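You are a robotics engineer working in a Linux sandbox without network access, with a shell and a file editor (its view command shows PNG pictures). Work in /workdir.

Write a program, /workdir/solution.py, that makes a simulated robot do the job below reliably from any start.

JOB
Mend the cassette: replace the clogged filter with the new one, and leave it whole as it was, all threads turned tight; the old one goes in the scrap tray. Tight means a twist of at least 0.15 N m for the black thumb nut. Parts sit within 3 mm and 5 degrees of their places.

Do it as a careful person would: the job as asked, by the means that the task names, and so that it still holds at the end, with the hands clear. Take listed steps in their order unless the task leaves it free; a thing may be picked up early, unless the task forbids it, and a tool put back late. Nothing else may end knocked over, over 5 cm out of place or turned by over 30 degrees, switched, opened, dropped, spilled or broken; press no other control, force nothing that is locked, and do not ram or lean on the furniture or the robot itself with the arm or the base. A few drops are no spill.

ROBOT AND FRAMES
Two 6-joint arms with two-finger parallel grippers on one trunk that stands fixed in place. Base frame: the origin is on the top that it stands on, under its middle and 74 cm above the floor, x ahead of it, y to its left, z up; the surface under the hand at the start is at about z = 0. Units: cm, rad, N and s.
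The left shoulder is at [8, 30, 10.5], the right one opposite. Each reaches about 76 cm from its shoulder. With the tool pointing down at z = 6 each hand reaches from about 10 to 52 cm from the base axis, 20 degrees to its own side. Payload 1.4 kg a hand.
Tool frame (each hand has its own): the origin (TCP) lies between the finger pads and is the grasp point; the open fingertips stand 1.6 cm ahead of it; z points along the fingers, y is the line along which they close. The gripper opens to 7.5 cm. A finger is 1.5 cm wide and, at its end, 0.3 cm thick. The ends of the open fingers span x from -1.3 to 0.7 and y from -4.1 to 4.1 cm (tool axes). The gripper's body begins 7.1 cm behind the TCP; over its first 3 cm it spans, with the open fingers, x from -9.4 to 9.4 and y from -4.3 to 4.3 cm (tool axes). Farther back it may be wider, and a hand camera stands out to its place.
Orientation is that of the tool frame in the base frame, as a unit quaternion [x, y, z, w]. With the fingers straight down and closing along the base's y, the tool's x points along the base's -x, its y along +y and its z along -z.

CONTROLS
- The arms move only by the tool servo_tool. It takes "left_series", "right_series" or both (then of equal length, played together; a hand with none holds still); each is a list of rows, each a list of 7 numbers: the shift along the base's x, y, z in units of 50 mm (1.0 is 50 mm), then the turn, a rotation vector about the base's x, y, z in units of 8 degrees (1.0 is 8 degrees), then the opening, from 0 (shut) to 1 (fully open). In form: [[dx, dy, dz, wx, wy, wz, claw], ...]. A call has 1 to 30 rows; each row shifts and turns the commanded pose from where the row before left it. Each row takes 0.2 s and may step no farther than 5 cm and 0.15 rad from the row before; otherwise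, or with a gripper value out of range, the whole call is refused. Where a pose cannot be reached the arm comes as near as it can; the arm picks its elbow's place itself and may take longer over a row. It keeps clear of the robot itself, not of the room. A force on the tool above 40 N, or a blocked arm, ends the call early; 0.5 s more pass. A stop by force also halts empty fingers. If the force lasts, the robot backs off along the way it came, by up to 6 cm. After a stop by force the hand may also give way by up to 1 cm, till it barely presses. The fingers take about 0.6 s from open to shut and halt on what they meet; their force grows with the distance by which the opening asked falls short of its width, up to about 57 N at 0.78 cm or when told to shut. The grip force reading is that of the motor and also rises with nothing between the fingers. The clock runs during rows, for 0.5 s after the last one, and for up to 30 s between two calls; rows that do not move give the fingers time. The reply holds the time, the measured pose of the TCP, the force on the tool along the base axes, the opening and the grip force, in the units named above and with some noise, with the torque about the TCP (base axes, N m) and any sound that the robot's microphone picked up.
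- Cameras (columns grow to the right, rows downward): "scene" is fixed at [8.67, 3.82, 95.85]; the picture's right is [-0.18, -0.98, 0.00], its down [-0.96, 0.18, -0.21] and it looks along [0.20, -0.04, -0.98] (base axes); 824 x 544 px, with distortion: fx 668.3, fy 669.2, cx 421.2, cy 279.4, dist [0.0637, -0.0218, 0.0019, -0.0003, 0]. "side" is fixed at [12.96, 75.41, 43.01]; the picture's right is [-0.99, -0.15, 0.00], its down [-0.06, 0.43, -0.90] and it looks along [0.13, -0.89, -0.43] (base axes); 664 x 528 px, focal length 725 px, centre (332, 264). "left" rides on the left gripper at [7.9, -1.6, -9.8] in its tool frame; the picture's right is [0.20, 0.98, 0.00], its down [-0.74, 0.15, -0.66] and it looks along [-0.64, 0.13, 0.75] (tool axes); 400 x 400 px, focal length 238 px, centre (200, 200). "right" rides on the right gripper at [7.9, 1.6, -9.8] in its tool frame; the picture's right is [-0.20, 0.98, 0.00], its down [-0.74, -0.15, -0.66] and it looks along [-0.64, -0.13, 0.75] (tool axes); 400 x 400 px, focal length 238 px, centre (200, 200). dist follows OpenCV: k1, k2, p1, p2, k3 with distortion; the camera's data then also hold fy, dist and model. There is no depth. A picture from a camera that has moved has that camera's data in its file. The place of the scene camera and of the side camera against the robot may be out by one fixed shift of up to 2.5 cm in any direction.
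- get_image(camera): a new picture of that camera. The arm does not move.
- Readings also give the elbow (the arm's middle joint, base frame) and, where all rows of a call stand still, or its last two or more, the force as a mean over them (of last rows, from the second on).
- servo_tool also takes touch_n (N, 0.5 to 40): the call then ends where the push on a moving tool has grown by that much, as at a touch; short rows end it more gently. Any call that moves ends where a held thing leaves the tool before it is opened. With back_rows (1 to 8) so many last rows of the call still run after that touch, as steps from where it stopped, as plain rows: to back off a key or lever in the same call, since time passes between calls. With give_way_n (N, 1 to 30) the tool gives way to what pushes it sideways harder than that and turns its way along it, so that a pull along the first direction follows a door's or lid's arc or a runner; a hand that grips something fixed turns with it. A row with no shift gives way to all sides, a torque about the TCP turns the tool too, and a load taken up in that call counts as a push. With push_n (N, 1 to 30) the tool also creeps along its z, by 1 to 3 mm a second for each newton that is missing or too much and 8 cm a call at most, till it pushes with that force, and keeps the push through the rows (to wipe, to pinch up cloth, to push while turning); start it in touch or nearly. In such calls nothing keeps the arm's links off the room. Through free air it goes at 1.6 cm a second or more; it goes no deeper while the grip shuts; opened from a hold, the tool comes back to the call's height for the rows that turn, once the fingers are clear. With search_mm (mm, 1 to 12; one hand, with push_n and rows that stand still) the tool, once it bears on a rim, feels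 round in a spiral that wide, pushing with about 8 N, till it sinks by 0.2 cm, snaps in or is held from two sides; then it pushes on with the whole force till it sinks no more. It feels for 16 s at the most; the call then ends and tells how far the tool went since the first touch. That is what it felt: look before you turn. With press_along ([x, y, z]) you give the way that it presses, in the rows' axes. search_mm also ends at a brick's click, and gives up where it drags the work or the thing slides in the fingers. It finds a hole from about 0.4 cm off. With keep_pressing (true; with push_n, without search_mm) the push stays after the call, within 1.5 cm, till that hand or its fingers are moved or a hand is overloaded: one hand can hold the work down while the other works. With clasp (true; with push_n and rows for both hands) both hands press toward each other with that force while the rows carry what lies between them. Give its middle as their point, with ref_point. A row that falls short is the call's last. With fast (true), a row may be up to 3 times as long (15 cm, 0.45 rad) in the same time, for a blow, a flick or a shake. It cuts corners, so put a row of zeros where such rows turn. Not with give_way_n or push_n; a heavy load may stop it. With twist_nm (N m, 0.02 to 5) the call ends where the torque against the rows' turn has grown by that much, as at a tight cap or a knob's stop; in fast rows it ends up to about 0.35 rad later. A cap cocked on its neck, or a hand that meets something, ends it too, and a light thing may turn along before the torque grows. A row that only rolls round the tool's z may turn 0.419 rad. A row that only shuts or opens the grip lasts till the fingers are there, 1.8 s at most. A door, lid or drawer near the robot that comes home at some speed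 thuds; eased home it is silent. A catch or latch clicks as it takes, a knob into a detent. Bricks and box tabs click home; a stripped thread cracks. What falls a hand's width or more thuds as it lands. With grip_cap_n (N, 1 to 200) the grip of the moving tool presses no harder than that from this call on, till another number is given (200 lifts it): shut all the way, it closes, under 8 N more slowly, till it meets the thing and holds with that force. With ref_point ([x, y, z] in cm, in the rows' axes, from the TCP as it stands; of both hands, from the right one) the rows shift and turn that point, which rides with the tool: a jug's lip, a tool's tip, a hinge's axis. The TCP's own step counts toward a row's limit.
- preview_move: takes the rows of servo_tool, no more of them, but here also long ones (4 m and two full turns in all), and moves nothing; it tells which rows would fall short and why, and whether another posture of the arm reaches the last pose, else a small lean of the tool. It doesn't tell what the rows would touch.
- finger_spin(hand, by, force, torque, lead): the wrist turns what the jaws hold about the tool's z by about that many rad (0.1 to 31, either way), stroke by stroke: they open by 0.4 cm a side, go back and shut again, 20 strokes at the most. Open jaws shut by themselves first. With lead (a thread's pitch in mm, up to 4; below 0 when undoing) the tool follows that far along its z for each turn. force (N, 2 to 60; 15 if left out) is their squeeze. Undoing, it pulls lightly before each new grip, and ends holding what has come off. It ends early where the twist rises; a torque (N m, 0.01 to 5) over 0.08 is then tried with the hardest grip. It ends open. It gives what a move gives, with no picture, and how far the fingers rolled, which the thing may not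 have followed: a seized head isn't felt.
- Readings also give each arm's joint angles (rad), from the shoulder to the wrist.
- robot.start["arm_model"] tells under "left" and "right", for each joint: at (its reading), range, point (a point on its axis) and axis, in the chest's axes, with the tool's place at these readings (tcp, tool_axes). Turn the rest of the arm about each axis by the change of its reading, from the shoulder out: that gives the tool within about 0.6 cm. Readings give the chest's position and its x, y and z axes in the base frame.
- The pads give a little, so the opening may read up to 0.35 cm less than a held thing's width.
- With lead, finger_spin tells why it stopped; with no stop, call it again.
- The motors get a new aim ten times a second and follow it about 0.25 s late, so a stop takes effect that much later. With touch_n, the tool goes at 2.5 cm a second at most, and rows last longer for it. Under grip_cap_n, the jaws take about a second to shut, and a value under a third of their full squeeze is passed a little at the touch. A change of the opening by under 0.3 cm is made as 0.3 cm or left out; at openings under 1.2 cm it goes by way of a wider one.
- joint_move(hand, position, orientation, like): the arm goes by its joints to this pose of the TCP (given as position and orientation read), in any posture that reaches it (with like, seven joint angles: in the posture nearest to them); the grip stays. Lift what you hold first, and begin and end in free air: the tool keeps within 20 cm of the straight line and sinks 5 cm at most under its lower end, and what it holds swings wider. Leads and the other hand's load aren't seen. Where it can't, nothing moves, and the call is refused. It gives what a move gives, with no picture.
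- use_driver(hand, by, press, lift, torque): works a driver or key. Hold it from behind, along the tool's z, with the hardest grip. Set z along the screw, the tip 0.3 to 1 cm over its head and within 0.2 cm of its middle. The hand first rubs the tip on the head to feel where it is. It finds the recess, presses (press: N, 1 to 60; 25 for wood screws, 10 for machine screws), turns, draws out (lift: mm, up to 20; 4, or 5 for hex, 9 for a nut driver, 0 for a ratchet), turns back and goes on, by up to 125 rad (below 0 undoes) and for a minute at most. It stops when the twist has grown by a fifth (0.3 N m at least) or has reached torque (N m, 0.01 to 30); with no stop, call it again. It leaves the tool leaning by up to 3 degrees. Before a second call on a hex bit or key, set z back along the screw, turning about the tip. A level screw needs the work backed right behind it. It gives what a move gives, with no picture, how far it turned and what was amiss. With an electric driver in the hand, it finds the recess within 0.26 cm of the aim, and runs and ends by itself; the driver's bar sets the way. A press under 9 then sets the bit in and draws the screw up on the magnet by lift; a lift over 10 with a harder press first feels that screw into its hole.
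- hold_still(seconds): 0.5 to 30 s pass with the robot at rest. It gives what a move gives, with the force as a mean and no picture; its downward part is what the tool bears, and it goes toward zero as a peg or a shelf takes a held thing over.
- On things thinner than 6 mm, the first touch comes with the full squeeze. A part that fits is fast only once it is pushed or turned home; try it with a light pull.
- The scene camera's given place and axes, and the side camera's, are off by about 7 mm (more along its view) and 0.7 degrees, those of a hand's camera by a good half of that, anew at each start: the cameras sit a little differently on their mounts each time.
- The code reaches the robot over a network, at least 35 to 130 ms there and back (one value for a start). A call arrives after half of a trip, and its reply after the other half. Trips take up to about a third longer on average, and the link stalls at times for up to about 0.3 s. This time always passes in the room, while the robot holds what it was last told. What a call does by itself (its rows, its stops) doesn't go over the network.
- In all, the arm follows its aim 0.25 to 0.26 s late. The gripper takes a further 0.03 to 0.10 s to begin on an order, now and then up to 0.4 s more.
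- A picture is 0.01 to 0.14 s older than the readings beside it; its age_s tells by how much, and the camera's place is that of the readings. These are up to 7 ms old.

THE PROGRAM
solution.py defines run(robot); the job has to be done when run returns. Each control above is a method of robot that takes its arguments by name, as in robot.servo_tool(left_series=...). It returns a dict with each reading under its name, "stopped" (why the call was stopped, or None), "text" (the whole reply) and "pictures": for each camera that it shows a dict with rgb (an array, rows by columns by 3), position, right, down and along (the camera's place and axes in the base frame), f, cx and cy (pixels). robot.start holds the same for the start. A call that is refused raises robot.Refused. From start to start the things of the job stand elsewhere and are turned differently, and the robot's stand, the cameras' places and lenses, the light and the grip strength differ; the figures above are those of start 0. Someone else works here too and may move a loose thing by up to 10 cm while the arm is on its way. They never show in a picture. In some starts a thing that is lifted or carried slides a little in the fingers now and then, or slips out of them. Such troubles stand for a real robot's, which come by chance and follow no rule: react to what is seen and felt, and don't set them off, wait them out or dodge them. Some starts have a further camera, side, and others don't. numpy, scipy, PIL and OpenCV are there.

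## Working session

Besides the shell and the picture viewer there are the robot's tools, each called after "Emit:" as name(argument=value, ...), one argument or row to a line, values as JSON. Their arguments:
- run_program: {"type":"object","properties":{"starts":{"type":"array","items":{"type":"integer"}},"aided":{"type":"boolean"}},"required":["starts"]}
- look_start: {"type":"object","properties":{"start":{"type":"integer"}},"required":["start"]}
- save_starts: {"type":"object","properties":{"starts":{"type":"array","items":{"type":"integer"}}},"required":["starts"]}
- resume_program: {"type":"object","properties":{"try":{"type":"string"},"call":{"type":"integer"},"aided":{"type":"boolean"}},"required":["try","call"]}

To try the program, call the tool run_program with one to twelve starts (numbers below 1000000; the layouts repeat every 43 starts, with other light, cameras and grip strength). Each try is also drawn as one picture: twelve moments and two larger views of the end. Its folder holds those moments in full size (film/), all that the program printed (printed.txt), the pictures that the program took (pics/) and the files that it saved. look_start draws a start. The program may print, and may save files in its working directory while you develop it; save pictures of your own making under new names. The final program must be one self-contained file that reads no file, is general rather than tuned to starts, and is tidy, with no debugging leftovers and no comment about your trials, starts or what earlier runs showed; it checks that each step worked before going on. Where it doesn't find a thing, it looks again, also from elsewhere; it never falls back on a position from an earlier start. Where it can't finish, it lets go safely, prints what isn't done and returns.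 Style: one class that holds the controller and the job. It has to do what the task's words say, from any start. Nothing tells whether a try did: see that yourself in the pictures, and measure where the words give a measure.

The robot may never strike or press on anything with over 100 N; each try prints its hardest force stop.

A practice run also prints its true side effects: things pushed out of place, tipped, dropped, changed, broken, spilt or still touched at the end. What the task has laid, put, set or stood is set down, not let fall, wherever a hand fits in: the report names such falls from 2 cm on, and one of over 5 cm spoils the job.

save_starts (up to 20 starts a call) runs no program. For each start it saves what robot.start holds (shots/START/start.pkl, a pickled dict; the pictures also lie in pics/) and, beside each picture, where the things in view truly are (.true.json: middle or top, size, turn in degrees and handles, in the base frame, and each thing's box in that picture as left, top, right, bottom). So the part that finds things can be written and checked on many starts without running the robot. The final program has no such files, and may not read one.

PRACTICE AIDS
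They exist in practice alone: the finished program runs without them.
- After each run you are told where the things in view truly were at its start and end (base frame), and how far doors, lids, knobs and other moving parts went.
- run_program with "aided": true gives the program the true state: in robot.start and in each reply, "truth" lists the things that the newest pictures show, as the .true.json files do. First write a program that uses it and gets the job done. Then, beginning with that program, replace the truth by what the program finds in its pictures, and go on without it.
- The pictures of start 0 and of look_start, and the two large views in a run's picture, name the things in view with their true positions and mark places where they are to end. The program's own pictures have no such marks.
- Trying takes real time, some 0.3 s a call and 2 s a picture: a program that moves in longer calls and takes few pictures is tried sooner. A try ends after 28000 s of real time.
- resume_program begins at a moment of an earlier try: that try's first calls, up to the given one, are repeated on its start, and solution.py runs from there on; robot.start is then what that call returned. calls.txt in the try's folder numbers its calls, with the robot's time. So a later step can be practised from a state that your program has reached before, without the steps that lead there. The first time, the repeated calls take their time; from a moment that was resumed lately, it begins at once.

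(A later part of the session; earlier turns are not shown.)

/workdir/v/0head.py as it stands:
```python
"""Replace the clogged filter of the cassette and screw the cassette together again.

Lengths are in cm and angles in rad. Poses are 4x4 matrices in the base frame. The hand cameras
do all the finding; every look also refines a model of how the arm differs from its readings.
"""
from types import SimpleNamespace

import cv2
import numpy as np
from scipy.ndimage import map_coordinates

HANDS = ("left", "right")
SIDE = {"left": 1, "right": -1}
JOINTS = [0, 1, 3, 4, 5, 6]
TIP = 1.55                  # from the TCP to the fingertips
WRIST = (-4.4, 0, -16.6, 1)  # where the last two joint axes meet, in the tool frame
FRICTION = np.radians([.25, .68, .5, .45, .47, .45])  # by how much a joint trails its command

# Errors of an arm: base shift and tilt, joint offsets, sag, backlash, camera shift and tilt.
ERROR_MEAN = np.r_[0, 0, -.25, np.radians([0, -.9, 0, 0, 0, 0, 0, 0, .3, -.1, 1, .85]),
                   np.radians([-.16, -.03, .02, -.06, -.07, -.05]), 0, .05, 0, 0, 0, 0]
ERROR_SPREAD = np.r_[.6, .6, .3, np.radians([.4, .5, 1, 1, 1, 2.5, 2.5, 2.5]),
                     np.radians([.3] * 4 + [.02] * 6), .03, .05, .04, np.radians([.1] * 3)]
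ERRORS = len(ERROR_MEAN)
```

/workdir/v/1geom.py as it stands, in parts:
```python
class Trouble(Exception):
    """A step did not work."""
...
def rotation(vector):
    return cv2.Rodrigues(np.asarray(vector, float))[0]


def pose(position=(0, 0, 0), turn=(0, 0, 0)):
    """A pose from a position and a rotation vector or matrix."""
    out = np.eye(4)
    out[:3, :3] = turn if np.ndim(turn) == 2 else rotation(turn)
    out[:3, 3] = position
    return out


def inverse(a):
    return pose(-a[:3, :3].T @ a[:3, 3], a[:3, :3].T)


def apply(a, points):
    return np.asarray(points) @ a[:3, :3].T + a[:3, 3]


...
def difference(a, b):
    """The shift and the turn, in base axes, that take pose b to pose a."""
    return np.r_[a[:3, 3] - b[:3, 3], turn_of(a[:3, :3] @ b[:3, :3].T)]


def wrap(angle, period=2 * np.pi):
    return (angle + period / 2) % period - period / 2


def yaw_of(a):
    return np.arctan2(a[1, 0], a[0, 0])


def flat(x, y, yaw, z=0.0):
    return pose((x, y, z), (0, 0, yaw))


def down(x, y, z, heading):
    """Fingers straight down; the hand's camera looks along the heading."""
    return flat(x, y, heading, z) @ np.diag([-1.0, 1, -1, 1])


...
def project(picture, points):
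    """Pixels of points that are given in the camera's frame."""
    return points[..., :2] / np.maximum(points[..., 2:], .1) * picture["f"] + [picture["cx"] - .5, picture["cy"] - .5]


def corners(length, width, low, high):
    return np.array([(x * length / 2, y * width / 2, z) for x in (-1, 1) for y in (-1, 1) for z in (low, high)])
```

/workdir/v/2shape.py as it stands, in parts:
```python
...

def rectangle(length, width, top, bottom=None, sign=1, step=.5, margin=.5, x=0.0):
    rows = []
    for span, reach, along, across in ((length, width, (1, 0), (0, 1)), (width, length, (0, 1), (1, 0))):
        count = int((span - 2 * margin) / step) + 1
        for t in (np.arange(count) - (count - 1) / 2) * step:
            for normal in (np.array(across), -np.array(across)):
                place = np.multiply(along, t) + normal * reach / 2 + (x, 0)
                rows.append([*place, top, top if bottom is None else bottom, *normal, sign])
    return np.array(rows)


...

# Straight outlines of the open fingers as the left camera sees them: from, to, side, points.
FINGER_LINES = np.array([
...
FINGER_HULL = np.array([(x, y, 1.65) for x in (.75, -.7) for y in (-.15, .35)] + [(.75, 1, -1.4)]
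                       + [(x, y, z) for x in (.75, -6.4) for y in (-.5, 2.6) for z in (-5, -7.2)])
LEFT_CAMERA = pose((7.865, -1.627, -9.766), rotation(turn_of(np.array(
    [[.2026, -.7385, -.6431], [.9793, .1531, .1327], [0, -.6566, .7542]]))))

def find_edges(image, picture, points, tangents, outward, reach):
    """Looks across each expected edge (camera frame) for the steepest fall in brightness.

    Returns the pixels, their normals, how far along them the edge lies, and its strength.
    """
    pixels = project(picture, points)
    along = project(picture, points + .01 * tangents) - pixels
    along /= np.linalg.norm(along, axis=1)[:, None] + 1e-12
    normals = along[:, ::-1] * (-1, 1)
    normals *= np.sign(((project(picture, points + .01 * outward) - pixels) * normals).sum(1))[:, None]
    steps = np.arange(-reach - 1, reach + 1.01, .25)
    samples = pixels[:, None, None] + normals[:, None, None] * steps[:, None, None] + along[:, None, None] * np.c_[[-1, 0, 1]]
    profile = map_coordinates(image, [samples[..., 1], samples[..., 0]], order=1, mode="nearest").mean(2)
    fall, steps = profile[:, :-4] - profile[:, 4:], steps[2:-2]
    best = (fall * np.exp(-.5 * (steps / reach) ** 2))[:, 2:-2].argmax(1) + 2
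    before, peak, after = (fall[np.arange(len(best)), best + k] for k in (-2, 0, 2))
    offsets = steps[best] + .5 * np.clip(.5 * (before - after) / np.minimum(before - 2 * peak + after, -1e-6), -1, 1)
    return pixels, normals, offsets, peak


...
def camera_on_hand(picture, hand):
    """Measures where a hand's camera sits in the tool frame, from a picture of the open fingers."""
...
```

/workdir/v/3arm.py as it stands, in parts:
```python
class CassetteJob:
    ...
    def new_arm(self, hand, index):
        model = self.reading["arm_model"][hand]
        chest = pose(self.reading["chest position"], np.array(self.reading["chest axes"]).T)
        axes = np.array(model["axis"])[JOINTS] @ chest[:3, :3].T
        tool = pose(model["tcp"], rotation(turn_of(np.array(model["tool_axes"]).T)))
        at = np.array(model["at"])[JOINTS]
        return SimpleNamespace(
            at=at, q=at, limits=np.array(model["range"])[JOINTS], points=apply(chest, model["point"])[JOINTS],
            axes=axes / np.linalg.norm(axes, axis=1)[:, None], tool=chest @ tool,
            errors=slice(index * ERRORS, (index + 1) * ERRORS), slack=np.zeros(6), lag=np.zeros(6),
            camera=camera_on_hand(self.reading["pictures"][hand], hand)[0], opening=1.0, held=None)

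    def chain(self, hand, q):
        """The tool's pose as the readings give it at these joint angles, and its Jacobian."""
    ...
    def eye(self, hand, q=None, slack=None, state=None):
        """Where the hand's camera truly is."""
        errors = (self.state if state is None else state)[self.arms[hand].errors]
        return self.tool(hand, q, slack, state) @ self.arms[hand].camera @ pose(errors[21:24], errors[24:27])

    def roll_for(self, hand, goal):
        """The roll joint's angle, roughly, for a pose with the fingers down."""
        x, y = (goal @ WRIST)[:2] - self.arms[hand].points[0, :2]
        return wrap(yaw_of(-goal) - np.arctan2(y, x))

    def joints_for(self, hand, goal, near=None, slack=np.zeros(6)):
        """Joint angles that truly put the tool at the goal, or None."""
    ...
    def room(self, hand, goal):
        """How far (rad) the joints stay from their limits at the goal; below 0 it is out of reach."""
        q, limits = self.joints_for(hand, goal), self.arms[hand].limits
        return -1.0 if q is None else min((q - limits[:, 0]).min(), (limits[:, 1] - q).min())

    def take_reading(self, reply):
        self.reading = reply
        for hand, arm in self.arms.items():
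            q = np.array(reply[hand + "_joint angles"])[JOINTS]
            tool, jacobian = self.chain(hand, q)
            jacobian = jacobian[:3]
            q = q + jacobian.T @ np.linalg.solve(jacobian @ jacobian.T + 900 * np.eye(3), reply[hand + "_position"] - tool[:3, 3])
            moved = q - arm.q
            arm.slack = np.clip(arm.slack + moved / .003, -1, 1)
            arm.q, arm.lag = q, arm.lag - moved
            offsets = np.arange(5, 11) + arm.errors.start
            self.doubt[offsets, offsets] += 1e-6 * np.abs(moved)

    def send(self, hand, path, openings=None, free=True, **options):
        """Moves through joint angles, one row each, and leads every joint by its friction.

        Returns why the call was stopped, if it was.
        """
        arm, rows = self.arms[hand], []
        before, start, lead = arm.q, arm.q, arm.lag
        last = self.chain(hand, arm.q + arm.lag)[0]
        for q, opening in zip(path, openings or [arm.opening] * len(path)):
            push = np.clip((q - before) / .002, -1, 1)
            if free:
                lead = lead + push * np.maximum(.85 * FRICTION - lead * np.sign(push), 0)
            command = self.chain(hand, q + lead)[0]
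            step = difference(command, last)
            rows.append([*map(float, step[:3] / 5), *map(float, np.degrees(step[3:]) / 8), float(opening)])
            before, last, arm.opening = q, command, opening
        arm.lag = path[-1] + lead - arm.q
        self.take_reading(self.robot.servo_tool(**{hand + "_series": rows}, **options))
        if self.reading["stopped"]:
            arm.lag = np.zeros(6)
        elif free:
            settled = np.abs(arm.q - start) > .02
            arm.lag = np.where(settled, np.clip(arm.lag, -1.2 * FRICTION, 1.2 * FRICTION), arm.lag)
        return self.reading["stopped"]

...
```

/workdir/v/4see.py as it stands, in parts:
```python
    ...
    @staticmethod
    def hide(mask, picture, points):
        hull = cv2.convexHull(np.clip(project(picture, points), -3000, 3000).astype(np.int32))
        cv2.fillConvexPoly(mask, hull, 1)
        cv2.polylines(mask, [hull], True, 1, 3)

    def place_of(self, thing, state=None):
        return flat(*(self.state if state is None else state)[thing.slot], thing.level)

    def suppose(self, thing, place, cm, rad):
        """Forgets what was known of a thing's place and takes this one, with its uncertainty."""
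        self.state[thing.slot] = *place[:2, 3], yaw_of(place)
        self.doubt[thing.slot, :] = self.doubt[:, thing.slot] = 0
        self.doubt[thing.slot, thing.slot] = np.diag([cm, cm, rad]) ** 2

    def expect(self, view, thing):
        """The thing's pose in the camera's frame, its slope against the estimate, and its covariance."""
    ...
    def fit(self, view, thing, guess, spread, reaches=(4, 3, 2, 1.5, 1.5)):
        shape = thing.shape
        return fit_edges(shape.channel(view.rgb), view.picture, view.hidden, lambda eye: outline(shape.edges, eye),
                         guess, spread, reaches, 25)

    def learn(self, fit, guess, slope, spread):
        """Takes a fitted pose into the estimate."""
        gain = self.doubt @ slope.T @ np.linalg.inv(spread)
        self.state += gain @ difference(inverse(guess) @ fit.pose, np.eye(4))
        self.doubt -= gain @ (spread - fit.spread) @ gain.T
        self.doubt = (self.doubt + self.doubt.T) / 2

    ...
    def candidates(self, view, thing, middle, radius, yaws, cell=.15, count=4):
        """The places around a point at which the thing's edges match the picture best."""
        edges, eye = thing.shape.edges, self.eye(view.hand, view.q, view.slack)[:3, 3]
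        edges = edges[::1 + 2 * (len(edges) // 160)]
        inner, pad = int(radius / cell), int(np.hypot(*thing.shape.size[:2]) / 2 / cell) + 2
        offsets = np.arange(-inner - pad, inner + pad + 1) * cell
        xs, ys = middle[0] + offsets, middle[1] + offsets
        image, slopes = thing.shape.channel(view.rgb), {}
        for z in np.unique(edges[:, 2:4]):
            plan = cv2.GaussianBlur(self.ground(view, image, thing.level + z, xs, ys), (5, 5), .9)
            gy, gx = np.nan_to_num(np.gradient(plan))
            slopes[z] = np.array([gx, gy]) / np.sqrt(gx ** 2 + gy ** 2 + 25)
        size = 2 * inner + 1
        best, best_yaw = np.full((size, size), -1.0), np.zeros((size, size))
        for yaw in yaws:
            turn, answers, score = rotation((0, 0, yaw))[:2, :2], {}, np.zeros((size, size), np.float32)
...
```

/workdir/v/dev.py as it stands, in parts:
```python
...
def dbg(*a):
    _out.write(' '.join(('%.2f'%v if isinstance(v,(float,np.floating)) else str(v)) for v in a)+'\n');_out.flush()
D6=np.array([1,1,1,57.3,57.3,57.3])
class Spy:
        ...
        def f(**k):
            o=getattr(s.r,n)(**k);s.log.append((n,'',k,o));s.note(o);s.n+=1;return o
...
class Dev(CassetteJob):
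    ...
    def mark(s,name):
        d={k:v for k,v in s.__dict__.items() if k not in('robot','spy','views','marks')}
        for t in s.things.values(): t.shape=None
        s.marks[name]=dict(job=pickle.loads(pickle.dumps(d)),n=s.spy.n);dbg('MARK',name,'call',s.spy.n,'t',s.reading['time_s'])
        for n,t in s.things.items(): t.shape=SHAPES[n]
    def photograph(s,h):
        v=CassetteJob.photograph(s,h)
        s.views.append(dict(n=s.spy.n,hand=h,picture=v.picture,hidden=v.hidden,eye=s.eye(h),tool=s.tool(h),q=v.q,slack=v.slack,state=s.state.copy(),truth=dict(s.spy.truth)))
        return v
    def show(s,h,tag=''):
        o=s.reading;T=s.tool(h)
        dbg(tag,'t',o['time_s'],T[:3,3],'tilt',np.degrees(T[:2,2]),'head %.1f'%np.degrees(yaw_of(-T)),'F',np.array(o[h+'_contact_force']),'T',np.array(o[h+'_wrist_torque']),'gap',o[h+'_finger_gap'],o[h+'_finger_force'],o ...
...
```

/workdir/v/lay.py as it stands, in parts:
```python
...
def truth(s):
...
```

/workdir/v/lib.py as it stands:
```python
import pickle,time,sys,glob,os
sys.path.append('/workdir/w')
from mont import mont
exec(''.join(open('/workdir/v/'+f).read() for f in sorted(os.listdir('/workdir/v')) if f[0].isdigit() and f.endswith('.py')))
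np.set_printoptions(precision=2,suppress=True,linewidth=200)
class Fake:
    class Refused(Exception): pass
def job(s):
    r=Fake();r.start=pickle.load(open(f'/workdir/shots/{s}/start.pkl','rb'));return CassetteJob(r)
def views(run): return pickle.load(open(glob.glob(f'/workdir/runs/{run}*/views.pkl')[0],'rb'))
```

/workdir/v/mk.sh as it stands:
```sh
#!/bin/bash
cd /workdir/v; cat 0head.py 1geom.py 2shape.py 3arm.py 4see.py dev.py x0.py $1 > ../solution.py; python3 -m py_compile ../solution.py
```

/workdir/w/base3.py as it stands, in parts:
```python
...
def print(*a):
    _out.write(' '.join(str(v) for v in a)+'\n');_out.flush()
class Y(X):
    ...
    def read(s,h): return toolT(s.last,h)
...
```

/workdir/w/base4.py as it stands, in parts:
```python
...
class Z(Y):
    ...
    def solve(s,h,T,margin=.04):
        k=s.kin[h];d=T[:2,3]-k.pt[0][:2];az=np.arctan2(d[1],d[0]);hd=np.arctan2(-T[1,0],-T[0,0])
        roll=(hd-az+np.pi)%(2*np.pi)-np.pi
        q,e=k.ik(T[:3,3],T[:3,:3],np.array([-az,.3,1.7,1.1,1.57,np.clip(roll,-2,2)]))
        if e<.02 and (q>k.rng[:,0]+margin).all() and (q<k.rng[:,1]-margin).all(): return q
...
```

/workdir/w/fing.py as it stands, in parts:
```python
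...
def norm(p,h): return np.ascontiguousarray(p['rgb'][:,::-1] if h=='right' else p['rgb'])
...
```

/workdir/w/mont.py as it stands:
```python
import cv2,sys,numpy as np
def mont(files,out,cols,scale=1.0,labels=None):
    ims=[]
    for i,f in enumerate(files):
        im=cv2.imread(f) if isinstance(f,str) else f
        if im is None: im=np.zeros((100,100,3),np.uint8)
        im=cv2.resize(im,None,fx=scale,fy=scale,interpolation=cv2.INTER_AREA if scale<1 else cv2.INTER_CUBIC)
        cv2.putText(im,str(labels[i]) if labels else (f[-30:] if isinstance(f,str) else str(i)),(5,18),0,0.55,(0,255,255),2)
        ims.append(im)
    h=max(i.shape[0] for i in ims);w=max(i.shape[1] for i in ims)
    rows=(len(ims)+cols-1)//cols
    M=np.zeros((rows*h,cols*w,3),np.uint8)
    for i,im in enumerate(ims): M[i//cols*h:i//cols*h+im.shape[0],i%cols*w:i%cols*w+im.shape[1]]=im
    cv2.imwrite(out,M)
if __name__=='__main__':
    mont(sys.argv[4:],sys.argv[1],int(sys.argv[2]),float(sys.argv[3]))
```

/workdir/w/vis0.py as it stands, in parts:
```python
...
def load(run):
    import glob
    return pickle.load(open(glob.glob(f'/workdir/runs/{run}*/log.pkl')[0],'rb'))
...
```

```bash
cd /workdir; cat runs/023*/dbg.txt | sed 's/  */ /g'
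```

```text
none lag [-0.06 0.02 -0.37 0.19 0.03 -0.26] [0.32 0.99 0.45 0.3 0.46 0.29] tool [-0.11 -0.04 -0.14 -0.11 0.11 -0.2 ] [0.15 0.27 0.67 0.93 1.09 0.35]
a lag [-0.04 -0.23 -0.17 0.06 -0.08 -0.2 ] [0.11 0.15 0.31 0.2 0.07 0.12] tool [-0.05 -0.04 -0.19 -0.32 0.14 -0.16] [0.07 0.08 0.06 0.15 0.13 0.11]
b lag [-0.14 -0.29 0.16 -0.11 -0.19 -0.16] [0.09 0.11 0.21 0.15 0.12 0.1 ] tool [-0.02 0.04 -0.08 -0.3 -0.01 -0.02] [0.08 0.05 0.05 0.11 0.13 0.15]
c lag [-0.21 -0.25 -0.03 0.04 -0.11 -0.02] [0.07 0.19 0.26 0.19 0.1 0.08] tool [-0.07 0.06 -0.15 -0.26 0.06 0.19] [0.07 0.06 0.05 0.14 0.1 0.05]
d lag [-0.27 -0.17 -0.44 0.29 -0.16 0. ] [0.12 0.15 0.24 0.1 0.08 0.1 ] tool [-0.13 0.02 -0.27 -0.36 0.07 0.27] [0.1 0.05 0.08 0.13 0.12 0.12]
none lag [-0.58 -0.25 -0.58 0.07 0.07 -0.51] [0.26 0.62 0.76 0.48 0.45 0.37] tool [-0.36 -0.09 -0.3 -0.64 0.43 0.07] [0.21 0.35 0.33 0.78 0.46 0.37]
a lag [-0.73 -0.1 -0.42 0.24 -0.03 -0.48] [0.08 0.08 0.13 0.09 0.07 0.11] tool [-0.3 0.06 -0.2 -0.26 0.1 0.24] [0.04 0.05 0.05 0.13 0.07 0.1 ]
b lag [-0.81 -0.11 -0.46 0.12 -0.1 -0.36] [0.08 0.11 0.08 0.12 0.06 0.1 ] tool [-0.34 0.01 -0.21 -0.45 0.13 0.45] [0.03 0.03 0.04 0.1 0.09 0.15]
c lag [-0.95 -0.28 -0.34 0.2 -0.22 -0.33] [0.14 0.12 0.21 0.13 0.07 0.19] tool [-0.31 0.1 -0.23 -0.49 0.01 0.62] [0.06 0.07 0.06 0.09 0.13 0.1 ]
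d lag [-0.66 -0.6 -0.02 0.19 -0.34 -0.13] [0.17 0.18 0.12 0.09 0.14 0.11] tool [-0.1 0.15 -0.22 -0.54 -0.09 0.54] [0.1 0.06 0.06 0.2 0.11 0.13]
none lag [ 0.16 -0.26 0.5 -0.27 0.03 -0.15] [0.32 0.83 0.49 0.39 0.57 0.2 ] tool [ 0.11 0.02 0.06 -0.01 0.04 -0.31] [0.2 0.24 0.64 0.84 1. 0.42]
a lag [-0.07 -0.09 0.11 -0.13 -0.07 -0.22] [0.1 0.13 0.12 0.09 0.1 0.19] tool [-0.04 0.01 0. -0.14 0.02 -0.15] [0.03 0.07 0.08 0.12 0.15 0.22]
b lag [-0.07 -0.27 0.24 -0.12 -0.13 -0.12] [0.03 0.11 0.2 0.09 0.05 0.1 ] tool [ 0.02 0.05 -0.05 -0.19 -0.02 -0.05] [0.05 0.07 0.08 0.19 0.13 0.1 ]
c lag [-0.14 -0.26 0.1 -0. -0.18 -0.03] [0.07 0.13 0.18 0.1 0.03 0.11] tool [-0. 0.05 -0.1 -0.24 -0.05 0.11] [0.05 0.03 0.04 0.08 0.05 0.14]
d lag [-0.26 -0.2 -0.3 0.23 -0.16 -0.04] [0.13 0.17 0.21 0.12 0.06 0.09] tool [-0.1 0.04 -0.23 -0.31 0.03 0.22] [0.07 0.09 0.05 0.12 0.13 0.08]
none lag [-0.67 -0.26 -0.48 0.16 0.07 -0.6 ] [0.22 0.55 0.52 0.41 0.44 0.31] tool [-0.35 0.01 -0.27 -0.48 0.33 0.07] [0.19 0.28 0.26 0.7 0.48 0.32]
a lag [-0.72 -0.09 -0.31 0.15 -0.05 -0.55] [0.13 0.07 0.07 0.07 0.05 0.14] tool [-0.3 0.07 -0.15 -0.26 0.08 0.17] [0.05 0.04 0.03 0.12 0.06 0.13]
b lag [-0.91 -0.1 -0.45 0.06 -0.08 -0.55] [0.1 0.07 0.07 0.07 0.06 0.11] tool [-0.4 0.01 -0.2 -0.48 0.16 0.35] [0.02 0.04 0.02 0.06 0.08 0.15]
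c lag [-0.91 -0.24 -0.23 0.1 -0.09 -0.41] [0.09 0.22 0.27 0.11 0.07 0.13] tool [-0.33 0.12 -0.17 -0.37 0.1 0.51] [0.06 0.09 0.07 0.2 0.08 0.12]
d lag [-0.68 -0.72 0.25 -0.04 -0.2 -0.26] [0.08 0.14 0.14 0.11 0.05 0.09] tool [-0.14 0.2 -0.15 -0.55 0.07 0.42] [0.06 0.04 0.03 0.1 0.07 0.06]
```

```bash
cd /workdir/v; cat > t9.py <<'E'
from lib import *
from scipy.spatial.transform import Rotation as Ro
C=pickle.load(open('/workdir/runs/023_start0/calls.pkl','rb'));S=pickle.load(open('/workdir/shots/0/start.pkl','rb'))
def meas(o): return pose(o['right_position'],Ro.from_quat(o['right_orientation']).as_matrix())
def test(name,f,show=False):
    cmd=meas(S);E=[]
    for n,k,o in C:
        for r in k['right_series']:
            p,w=f(np.array(r[:3])*5,np.radians(np.array(r[3:6])*8));cmd=pose(cmd[:3,3]+p,rotation(w)@cmd[:3,:3])
        if len(k['right_series'])>7: E.append(difference(meas(o),cmd)*[1,1,1,57.3,57.3,57.3])
    E=np.array(E);print(name,E[1:32].std(0),E[-32:].std(0),E[-32:].mean(0)-E[1:32].mean(0))
    if show: print(E[::3])
rd=lambda v,s:np.round(v/s)*s
test('exact',lambda p,w:(p,w),True)
for s in (.002,.005,.01,.02,.025,.05,.1): test('p %g'%s,lambda p,w:(rd(p,s),w))
for s in (.0001,.0005,.001,np.radians(.08),np.radians(.1),.01): test('w %g'%s,lambda p,w:(p,rd(w,s)))
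E
python3 t9.py | sed 's/  */ /g'
```

```text
exact [0.08 0.07 0.09 0.13 0.13 0.18] [0.12 0.07 0.06 0.17 0.13 0.18] [-0.2 0.06 -0.05 -0.08 -0.01 0.4 ]
[[-0.22 -0.25 -0.1 0.32 0.15 -0.6 ]
 [-0.09 0.04 -0.17 -0.4 0.09 0.05]
 [-0.04 -0.02 -0.17 -0.23 -0.07 0.05]
 [-0.09 0.06 0.01 -0.21 0.25 -0.11]
 [ 0. -0.02 -0.1 -0.3 0.01 0.05]
 [-0.04 0.02 -0.11 -0.22 -0.07 0.14]
 [-0.11 0.02 -0.12 -0.29 0.01 0.3 ]
 [-0.17 0.05 -0.06 -0.12 0.17 0.3 ]
 [-0.03 0.15 -0.24 -0.2 -0.07 0.3 ]
 [-0.1 -0.03 -0.23 -0.28 0.01 0.47]
 [-0.27 0.05 -0.3 -0.27 0.17 0.55]
 [-0.37 0.04 -0.23 -0.37 0.17 0.41]
 [-0.29 0.09 -0.2 -0.12 0.09 0.41]
 [-0.32 -0.01 -0.24 -0.36 0.02 0.41]
 [-0.38 0.01 -0.19 -0.43 0.1 0.58]
 [-0.37 0.03 -0.29 -0.43 0.1 0.66]
 [-0.4 -0.01 -0.18 -0.27 -0.07 0.82]
 [-0.36 0.11 -0.23 -0.26 -0.07 0.66]
 [-0.28 0.15 -0.23 -0.18 -0.15 0.82]
 [-0.32 0.15 -0.19 -0.25 -0.06 0.82]
 [-0.18 0.22 -0.18 -0.25 -0.06 0.91]
 [-0.1 0.09 -0.25 -0.66 -0.13 0.75]]
p 0.002 [0.08 0.07 0.09 0.13 0.13 0.18] [0.12 0.07 0.06 0.17 0.13 0.18] [-0.17 0. -0.07 -0.08 -0.01 0.4 ]
p 0.005 [0.1 0.09 0.08 0.13 0.13 0.18] [0.14 0.08 0.06 0.17 0.13 0.18] [-0.2 0.14 0. -0.08 -0.01 0.4 ]
p 0.01 [0.07 0.06 0.06 0.13 0.13 0.18] [0.05 0.05 0.06 0.17 0.13 0.18] [ 0.01 0.01 0.03 -0.08 -0.01 0.4 ]
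p 0.02 [0.13 0.07 0.25 0.13 0.13 0.18] [0.16 0.06 0.18 0.17 0.13 0.18] [-0.08 0.02 -0.06 -0.08 -0.01 0.4 ]
p 0.025 [0.15 0.1 0.06 0.13 0.13 0.18] [0.2 0.1 0.06 0.17 0.13 0.18] [-0.46 0.06 0.15 -0.08 -0.01 0.4 ]
p 0.05 [0.16 0.28 0.25 0.13 0.13 0.18] [0.1 0.17 0.06 0.17 0.13 0.18] [ 0.2 -0.18 1.06 -0.08 -0.01 0.4 ]
p 0.1 [0.22 0.16 0.41 0.13 0.13 0.18] [0.23 0.31 0.06 0.17 0.13 0.18] [ 0.32 -0.57 -1.22 -0.08 -0.01 0.4 ]
w 0.0001 [0.08 0.07 0.09 0.13 0.14 0.17] [0.12 0.07 0.06 0.16 0.12 0.18] [-0.2 0.06 -0.05 -0.11 0.08 0.37]
w 0.0005 [0.08 0.07 0.09 0.16 0.17 0.31] [0.12 0.07 0.06 0.17 0.3 0.3 ] [-0.2 0.06 -0.05 -0.04 -0.09 0.9 ]
w 0.001 [0.08 0.07 0.09 0.43 0.28 0.33] [0.12 0.07 0.06 0.55 0.6 0.24] [-0.2 0.06 -0.05 0.42 -0.21 0.89]
w 0.00139626 [0.08 0.07 0.09 0.68 0.37 0.31] [0.12 0.07 0.06 0.4 0.61 0.35] [-0.2 0.06 -0.05 0.59 -1.2 -0.26]
w 0.00174533 [0.08 0.07 0.09 0.49 0.2 1.52] [0.12 0.07 0.06 0.22 0.73 1.38] [-0.2 0.06 -0.05 0.88 -1.14 2.89]
w 0.01 [0.08 0.07 0.09 4.02 0.14 0.18] [0.12 0.07 0.06 3.15 1.43 0.47] [-0.2 0.06 -0.05 9.63 1.3 0.54]
```

```bash
cd /workdir/v; cp 3arm.py /tmp/3arm_old.py; python3 - <<'E'
s=open('3arm.py').read()
i=s.index('    def send(')
s=s[:i]+'''    def play(self, hand, commands, **options):
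        """Commands joint angles, one row each or more where a step is too long.

        Returns why the arm stopped short, if it did.
        """
        arm, rows = self.arms[hand], []
        last = self.chain(hand, arm.q + arm.lag)[0]
        for q in commands:
            command = self.chain(hand, q)[0]
            step = difference(command, last)
            step[:3] = command[:3, 3].round(2) - last[:3, 3].round(2)
            parts = 1 + int(max(np.linalg.norm(step[:3]) / 4.5, np.linalg.norm(step[3:]) / .145) / (3 if "fast" in options else 1))
            rows += [[*map(float, step[:3] / 5 / parts), *map(float, np.degrees(step[3:]) / 8 / parts), arm.gap / 7.5]] * parts
            last = command
        for i in range(0, len(rows), 30):
            self.take_reading(self.robot.servo_tool(**{hand + "_series": rows[i:i + 30]}, **options))
            stop = self.reading["stopped"] or next((self.reading[key] for key in self.reading if "out of reach" in key), None)
            if stop:
                arm.lag = np.zeros(6)
                return stop
        arm.lag = commands[-1] - arm.q
        return None

    def follow(self, hand, path, **options):
        """Moves through joint angles and leads every joint by its friction."""
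        arm, commands = self.arms[hand], []
        before, lead = arm.q, arm.lag
        for q in path:
            push = np.clip((q - before) / .002, -1, 1)
            before, lead = q, np.clip(lead + 1.7 * FRICTION * push, -.85 * FRICTION, .85 * FRICTION)
            commands.append(q + lead)
        return self.play(hand, commands, **options)

    def wiggle(self, hand, path):
        """Moves through joint angles with a slight wiggle that frees the joints, and lets it die away."""
        pattern = FRICTION * (1, 1, -1, 1, 1, 1)
        strengths = [2.5] * len(path) + list(np.linspace(2.5, .8, 6)) + [0]
        return self.play(hand, [path[min(i, len(path) - 1)] + (-1) ** i * strength * pattern for i, strength in enumerate(strengths)])

    def set_gap(self, hand, gap, force=200):
        arm = self.arms[hand]
        arm.gap = float(gap)
        self.play(hand, [arm.q + arm.lag] * 2, grip_cap_n=force)
        return self.reading[hand + "_finger_gap"]

    def line(self, hand, goal, step=2.5):
        """Joint angles along which the wrist goes straight to the goal."""
        arm = self.arms[hand]
        end = self.joints_for(hand, goal)
        if end is None or (end < arm.limits[:, 0]).any() or (end > arm.limits[:, 1]).any():
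            raise Trouble(f"the {hand} hand cannot reach {goal[:3, 3].round()}")
        change = end - arm.q
        first, last = (self.chain(hand, q)[0] @ WRIST for q in (arm.q, end))
        count = 1 + int(np.linalg.norm(last - first) / step + abs(change[5]) / .25 + abs(change[1:4].sum()) / .1)
        path = []
        for t in np.arange(1, count + 1) / count:
            q = arm.q + t * change
            for _ in range(3):
                tool, jacobian = self.chain(hand, q)
                wrist = (tool @ WRIST)[:3]
                slope = (jacobian[:3] + np.cross(jacobian[3:].T, wrist - tool[:3, 3]).T) @ LEVEL_JOINTS
                q = q + LEVEL_JOINTS @ np.linalg.solve(slope, (first + t * (last - first))[:3] - wrist)
            path.append(q)
        return path

    def move(self, hand, goal, step=2.5):
        stop = self.follow(hand, self.line(hand, goal, step))
        if stop:
            raise Trouble(f"the {hand} hand was stopped: {stop}")

    def settle(self, hand, goal, within=.1):
        """Brings the tool exactly to a pose nearby, in free air. Returns how far off it stays."""
        arm, gain = self.arms[hand], 1.0
        for _ in range(6):
            self.wiggle(hand, [arm.q + gain * (self.line(hand, goal)[-1] - arm.q)])
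            arm.lag, gain = np.zeros(6), .8
            miss = np.linalg.norm(difference(goal, self.tool(hand)) * (1, 1, .7, 4, 4, 8))
            if miss < within:
                break
        return miss
'''
s=s.replace("opening=1.0, held=None","gap=7.5, held=None")
s=s.replace('''            arm.q, arm.lag = q, arm.lag - moved
''','''            arm.q, arm.lag = q, arm.lag - moved
''')
open('3arm.py','w').write(s)
s=open('0head.py').read()
s=s.replace('''FRICTION =''','''LEVEL_JOINTS = np.array([[1, 0, 0, 0, 0, 0], [0, 1, 0, -1, 0, 0], [0, 0, 1, -1, 0, 0]]).T  # motions that keep the tilt
FRICTION =''')
open('0head.py','w').write(s)
E
cat >> 1geom.py <<'E'
E
cat > t10.py <<'E'
from lib import *
x=job(0)
for h in HANDS: print(h,np.degrees(x.arms[h].limits).round(),x.arms[h].points[0])
h='left';base=x.arms[h].points[0]
def sv(az,r,z,tilt,roll=0):
    return pose(base*(1,1,0))@pose(turn=(0,0,az))@pose((r,0,z))@pose(turn=(0,-tilt,0))@down(0,0,0,roll)
for r,z,t in((16,14,0),(18,17,0),(20,18,0),(20,20,0),(20,22,.1),(22,24,.15),(33,14,0),(33,18,.15),(33,20,.2),(36,16,.15)):
    T=sv(0,r,z,t);E=T@x.arms[h].camera
    def g(u,v):
        d=E[:3,:3]@[(u-200)/238,(v-200)/238,1];return (E[:3,3]-d*E[2,3]/d[2]-base)[:2].round().astype(int)
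    print(r,z,t,'room %.2f'%x.room(h,T),'eye z %.0f'%E[2,3],[g(*p) for p in((3,3),(397,3),(3,160),(397,180),(200,260))])
E
python3 t10.py | sed 's/array//g'
```

```text
left [[-148.  173.]
 [ -88.  118.]
 [   2.  175.]
 [ -88.   88.]
 [   2.  178.]
 [-118.  118.]] [ 6.01 30.    6.42]
right [[-148.  173.]
 [ -88.  118.]
 [   2.  175.]
 [ -88.   88.]
 [   2.  178.]
 [-118.  118.]] [  6.01 -30.     6.42]
16 14 0 room 0.12 eye z 24 [([ 12, -16]), ([ 6, 13]), ([ 27, -21]), ([20, 26]), ([42,  5])]
18 17 0 room 0.02 eye z 27 [([ 14, -18]), ([ 7, 15]), ([ 32, -23]), ([24, 29]), ([48,  6])]
20 18 0 room -0.01 eye z 28 [([ 17, -19]), ([ 9, 16]), ([ 34, -24]), ([26, 30]), ([52,  7])]
20 20 0 room -0.09 eye z 30 [([ 17, -20]), ([ 9, 17]), ([ 36, -26]), ([27, 33]), ([54,  7])]
20 22 0.1 room -0.10 eye z 31 [([ 19, -21]), ([11, 18]), ([ 41, -29]), ([31, 36]), ([66,  9])]
22 24 0.15 room -0.13 eye z 32 [([ 23, -22]), ([14, 19]), ([ 48, -32]), ([36, 39]), ([78, 11])]
33 14 0 room 0.06 eye z 24 [([ 29, -16]), ([23, 13]), ([ 44, -21]), ([37, 26]), ([59,  5])]
33 18 0.15 room 0.08 eye z 26 [([ 32, -18]), ([25, 15]), ([ 52, -26]), ([43, 32]), ([77,  8])]
33 20 0.2 room 0.06 eye z 28 [([ 34, -20]), ([26, 16]), ([ 57, -29]), ([46, 35]), ([87, 10])]
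36 16 0.15 room 0.12 eye z 24 [([ 35, -17]), ([28, 14]), ([ 53, -24]), ([44, 29]), ([76,  8])]
```

```bash
cd /workdir/v; python3 - <<'E'
s=open('2shape.py').read()
i=s.index('def rectangle');j=s.index('# Straight outlines')
s=s[:i]+'''def rectangle(length, width, top, bottom=None, sign=1, step=.5, margin=.5, at=(0, 0)):
    rows = []
    for span, reach, along, across in ((length, width, (1, 0), (0, 1)), (width, length, (0, 1), (1, 0))):
        count = int(np.floor((span - 2 * margin) / step)) + 1
        for t in (np.arange(count) - (count - 1) / 2) * step:
            for normal in (np.array(across), -np.array(across)):
                place = np.multiply(along, t) + normal * reach / 2 + at
                rows.append([*place, top, top if bottom is None else bottom, *normal, sign])
    return rows


def circle(radius, top, bottom, sign, count):
    angles = np.arange(count) * 2 * np.pi / count
    return [[radius * c, radius * s, top, bottom, c, s, sign] for c, s in zip(np.cos(angles), np.sin(angles))]


def shape(size, channel, contrast, *edges):
    """A channel weighs red, green and blue; the contrast is that of a clear edge in it."""
    return SimpleNamespace(size=size, channel=np.array(channel, np.float32), contrast=contrast, edges=np.vstack(edges))


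RED, BLUE = (1, 0, 0), (0, 0, 1)
FILTER = shape((16.8, 5, 1.6), RED, 15, rectangle(16.8, 5, 1.6), rectangle(16.3, 4.5, 1.6, sign=-1))
NUT = shape((2.6, 2.6, 1.4), BLUE, 15, circle(1.3, 1.4, 0, -1, 24))
SHAPES = {
    "grille": shape((22.8, 5.6, .8), RED, 25, rectangle(22.8, 5.6, .8, 0),
                    *(rectangle(.9, 4.2, .8, None, -1, .7, .3, (i * 1.3, 0)) for i in range(-6, 7))),
    "screen": shape((22.8, 5.6, .8), (0, -1, 1), 8, rectangle(22.8, 5.6, .8, 0),
                    *(rectangle(8.15, 4.55, .8, None, -1, .4, at=(x, 0)) for x in (-4.29, 4.29))),
    "frame": shape((22.8, 6, 2.7), RED, 12,
                   *(rectangle(2.87, 5.55, 2.7, None, 1, .3, .35, (x, 0)) for x in (-9.9, 9.9)),
                   *(rectangle(3, .41, 2.1, at=(x, y)) for x in (-6.9, 6.9) for y in (-2.76, 2.76)),
                   *(rectangle(9, .41, 1, at=(0, y)) for y in (-2.76, 2.76))),
    "tray": shape((21.5, 10, 2.8), (1, 0, -1), 15, rectangle(21.5, 10, 2.8, margin=1)),
    "clogged filter": FILTER, "new filter": FILTER, "left nut": NUT, "right nut": NUT,
}

'''+s[j:]
open('2shape.py','w').write(s)
s=open('4see.py').read()
s=s.replace("shape.channel(view.rgb), view.picture","view.rgb @ shape.channel, view.picture").replace("guess, spread, reaches, 25)","guess, spread, reaches, shape.contrast)").replace("thing.shape.channel(view.rgb)","view.rgb @ thing.shape.channel")
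i=s.index('    def photograph');j=s.index('    def place_of')
s=s[:i]+'''    def blind_spots(self, hand):
        """The pixels of a hand's camera that the hand itself and its load hide."""
        arm = self.arms[hand]
        hidden = np.ones(arm.lens["rgb"].shape[:2], np.uint8)
        hidden[3:310, 3:-3] = 0
        for hull in self.hulls(hand):
            hide(hidden, arm.lens, apply(inverse(arm.camera), hull))
        return hidden

    def hulls(self, hand):
        """Convex hulls, in the tool frame, of a hand's fingers and its load."""
        arm = self.arms[hand]
        fingers = [(FINGER_HULL + (0, self.reading[hand + "_finger_gap"] / 2, 0)) * (1, side, 1) for side in (-1, 1)]
        return fingers + ([apply(arm.grasp, corners(arm.held.shape.size))] if arm.held else [])

    def photograph(self, hand):
        arm, other = self.arms[hand], OTHER[hand]
        picture = self.robot.get_image(camera=hand)["pictures"][hand]
        hidden, across = self.blind_spots(hand), inverse(self.eye(hand)) @ self.tool(other)
        for hull in self.hulls(other) + [BODY_HULL]:
            if (apply(across, hull)[:, 2] > 1).all():
                hide(hidden, picture, apply(across, hull))
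        return SimpleNamespace(hand=hand, picture=picture, rgb=picture["rgb"], hidden=hidden > 0, q=arm.q, slack=arm.slack)

'''+s[j:]
open('4see.py','w').write(s)
s=open('2shape.py').read()
s=s.replace('''LEFT_CAMERA =''','''BODY_HULL = np.array([(x, y, z) for x in (-8, 3) for y in (-6, 6) for z in (-7, -18)])
LEFT_CAMERA =''').replace('''def find_edges''','''def hide(mask, picture, points):
    """Marks the hull of points (camera frame) in a mask."""
    hull = cv2.convexHull(np.clip(project(picture, points), -3000, 3000).astype(np.int32))
    cv2.fillConvexPoly(mask, hull, 1)
    cv2.polylines(mask, [hull], True, 1, 3)


def find_edges''')
open('2shape.py','w').write(s)
s=open('1geom.py').read()
i=s.index('def corners')
s=s[:i]+'''def corners(size):
    return np.array([(x, y, z) for x in (-.5, .5) for y in (-.5, .5) for z in (0, 1)]) * size
'''
open('1geom.py','w').write(s)
s=open('0head.py').read()
s=s.replace('''JOINTS = [0''','''OTHER = {"left": "right", "right": "left"}
JOINTS = [0''',1).replace('''TIP = 1.55 ''','''CARRY = 8.8                 # height of the TCP at which hand and load clear everything
TIP = 1.55 ''')
open('0head.py','w').write(s)
s=open('3arm.py').read()
s=s.replace('''            camera=camera_on_hand(self.reading["pictures"][hand], hand)[0], gap=7.5, held=None)''','''            lens=picture, camera=camera_on_hand(picture, hand)[0], gap=7.5, held=None, grasp=None)''').replace('''        model = self.reading["arm_model"][hand]
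''','''        model, picture = self.reading["arm_model"][hand], self.reading["pictures"][hand]
''')
s+='''
    def leaning(self, hand, goal, angle):
        """The pose with the fingers leaning away from the arm's base, which lengthens its reach."""
        x, y = goal[:2, 3] - self.arms[hand].points[0, :2]
        return pose(goal[:3, 3], rotation(np.array([y, -x, 0]) * angle / np.hypot(x, y)) @ goal[:3, :3])

    def overhead(self, hand, goal, spacious=False):
        """A reachable pose at carrying height over a pose; if spacious, also away from the mast and the base."""
        x, y, z = goal[:3, 3]
        for post, distance in (((0, 0), 21), (self.arms[hand].points[0, :2], 19)) if spacious else ():
            offset = np.subtract((x, y), post)
            x, y = post + offset * max(distance / np.linalg.norm(offset), 1)
        for angle in np.arange(0, .4, .04):
            height = max(z, CARRY + (9 * angle if self.arms[hand].held else 0))
            stop = self.leaning(hand, down(x, y, height, yaw_of(-goal)), angle)
            if self.room(hand, stop) > .02:
                return stop
        return None

    def travel(self, hand, goal):
        """Goes up, across and down to a pose."""
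        here = self.tool(hand)
        if np.linalg.norm(difference(goal, here) * (1, 1, 0, 0, 0, 10)) > .7:
            spacious = bool(self.arms[hand].held)
            for stop in (self.overhead(hand, here), self.overhead(hand, here, spacious),
                         self.overhead(hand, goal, spacious), self.overhead(hand, goal)):
                if stop is not None and all(np.linalg.norm(difference(stop, other) * (1, 1, 1, 0, 0, 10)) > .6
                                            for other in (goal, self.tool(hand))):
                    self.move(hand, stop)
        self.move(hand, goal)

    def rest(self, hand):
        self.travel(hand, down(20, 36 * SIDE[hand], 13, .3 * SIDE[hand]))
'''
open('3arm.py','w').write(s)
E
cat > 5find.py <<'E'

    def viewpoints(self, hand, thing, margin=0.0, heading=None):
        """Yields poses of the tool from which its camera shows a thing well, the best first."""
        arm, place, size = self.arms[hand], self.place_of(thing), thing.shape.size
        points = apply(place, np.mgrid[-1:1:9j, -1:1:3j, 1:2].reshape(3, -1).T
                       * (size[0] / 2 + margin, size[1] / 2 + margin, size[2]))
        hidden, options = cv2.dilate(self.blind_spots(hand), np.ones((9, 9))), []
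        heading = yaw_of(-self.tool(hand)) if heading is None else heading
        heights = [(CARRY, 0)] if arm.held else [(CARRY + .7, 0), (13, 0), (16, 0), (16, .2)]
        for turn, (z, lean), back, aside in product(np.arange(12) * np.pi / 6 + yaw_of(place), heights,
                                                    (-3, 0, 3, 6, 10, 15), (-6, 0, 6)):
            goal = self.leaning(hand, down(*place[:2, 3], z, turn) @ pose((back, aside, 0)), lean)
            x, y = goal[:2, 3]
            if 12 < x < 41 and np.hypot(x, y) > 19 and abs(self.roll_for(hand, goal)) < 1.9:
                seen = apply(inverse(goal @ arm.camera), points)
                cells = np.clip(project(arm.lens, seen), 0, len(hidden) - 1).astype(int)
                options.append((hidden[cells[:, 1], cells[:, 0]].mean() + np.linalg.norm(seen, axis=1).mean() / 60
                                + .03 * abs(wrap(turn - heading)) + .2 * lean, goal))
        for _, goal in sorted(options, key=lambda option: option[0])[:300]:
            if self.room(hand, goal) > .05:
                yield goal

    def survey(self, hand):
        """Yields views of all the table within the hand's reach."""
        base = self.arms[hand].points[0]
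        for bearing, near in ((.8, 0), (.2, 0), (-.45, 0), (-1.1, 0), (-1.1, 1), (-.35, 1), (.4, 1)):
            radius, z, lean = (18, 16, 0) if near else (31, 17, .12)
            goal = flat(*base[:2], bearing * SIDE[hand]) @ down(radius, 0, z, 0)
            while self.room(hand, self.leaning(hand, goal, lean)) < .02 and lean < .4:
                lean += .04
            self.travel(hand, self.leaning(hand, goal, lean))
            yield self.photograph(hand)
E
sed -i 's/^from types import SimpleNamespace/from itertools import product\nfrom types import SimpleNamespace/' 0head.py
cat > mk.sh <<'E'
#!/bin/bash
cd /workdir/v; cat [0-9]*.py dev.py x0.py $1 > ../solution.py; python3 -m py_compile ../solution.py
E
python3 - <<'E'
s=open('/workdir/v/dev.py').read()
s=s.replace("s.views.append(dict(n=s.spy.n,hand=h,picture=v.picture,hidden=v.hidden,","s.views.append(dict(n=s.spy.n,hand=h,picture=v.picture,hidden=v.hidden,gap=s.reading[h+'_finger_gap'],")
open('/workdir/v/dev.py','w').write(s)
E
cat > x0.py <<'E'
def glook(x,h,first=False,name='grille'):
    g=x.things[name];v=x.photograph(h);guess,slope,spread=x.expect(v,g)
    if first:
        C=x.candidates(v,g,x.state[g.slot],5,x.state[g.slot][2]+np.arange(-.15,.16,.03))
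        f=max([x.fit(v,g,inverse(x.eye(h))@c,spread,(6,4,3,2,1.5,1.5)) for c in C],key=lambda f:f.share);f=x.fit(v,g,f.pose,spread)
    else: f=x.fit(v,g,guess,spread,(8,6,4,3,2,1.5,1.5))
    if f.share>.8: x.learn(f,guess,slope,spread)
    dbg('   look',int(f.shown.sum()),f.share,difference(inverse(guess)@f.pose,np.eye(4))*D6,x.state[g.slot]*[1,1,57.3])
def tplace(x,name):
    t=x.spy.truth[name];return flat(*t['centre'][:2],np.radians(t['yaw']+(90 if 'tray' in name else 0)))
E
cat > x7.py <<'E'
RESUME=None
def exp(x):
    for h in HANDS: x.rest(h)
    for h in HANDS:
        for v in x.survey(h): x.views[-1]['tag']='survey'
        x.rest(h)
    g=x.things['grille'];g.level=3.5;x.suppose(g,tplace(x,'grille'),1,.03)
    for h in HANDS:
        used=[]
        for k in range(5):
            T=next((T for T in x.viewpoints(h,g,2 if k==0 else 0) if all(abs(wrap(yaw_of(T)-u))>.7 for u in used)),None)
            if T is None: break
            used.append(yaw_of(T));x.travel(h,T);x.show(h);glook(x,h,k<2);x.views[-1]['tag']='cal'
        x.rest(h)
    for n,tn in(('new filter','new filter'),('tray','scrap tray')):
        t=x.things[n];x.suppose(t,tplace(x,tn),1,.03);h='left' if x.state[t.slot][1]>0 else 'right'
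        x.travel(h,next(x.viewpoints(h,t,1)));x.photograph(h);x.views[-1]['tag']=n;x.rest(h)
    x.mark('end')
E
./mk.sh x7.py; python3 -c "
from lib import *
x=job(0);g=x.things['grille'];g.level=3.5;x.suppose(g,flat(27,0,-1.95),1,.03)
t=time.time();T=next(x.viewpoints('left',g,2));print(T,time.time()-t)"
```

```text
[[-0.92  0.38  0.11 24.21]
 [ 0.36  0.92 -0.17  1.11]
 [-0.16 -0.12 -0.98 16.  ]
 [ 0.    0.    0.    1.  ]] 0.050188302993774414
```

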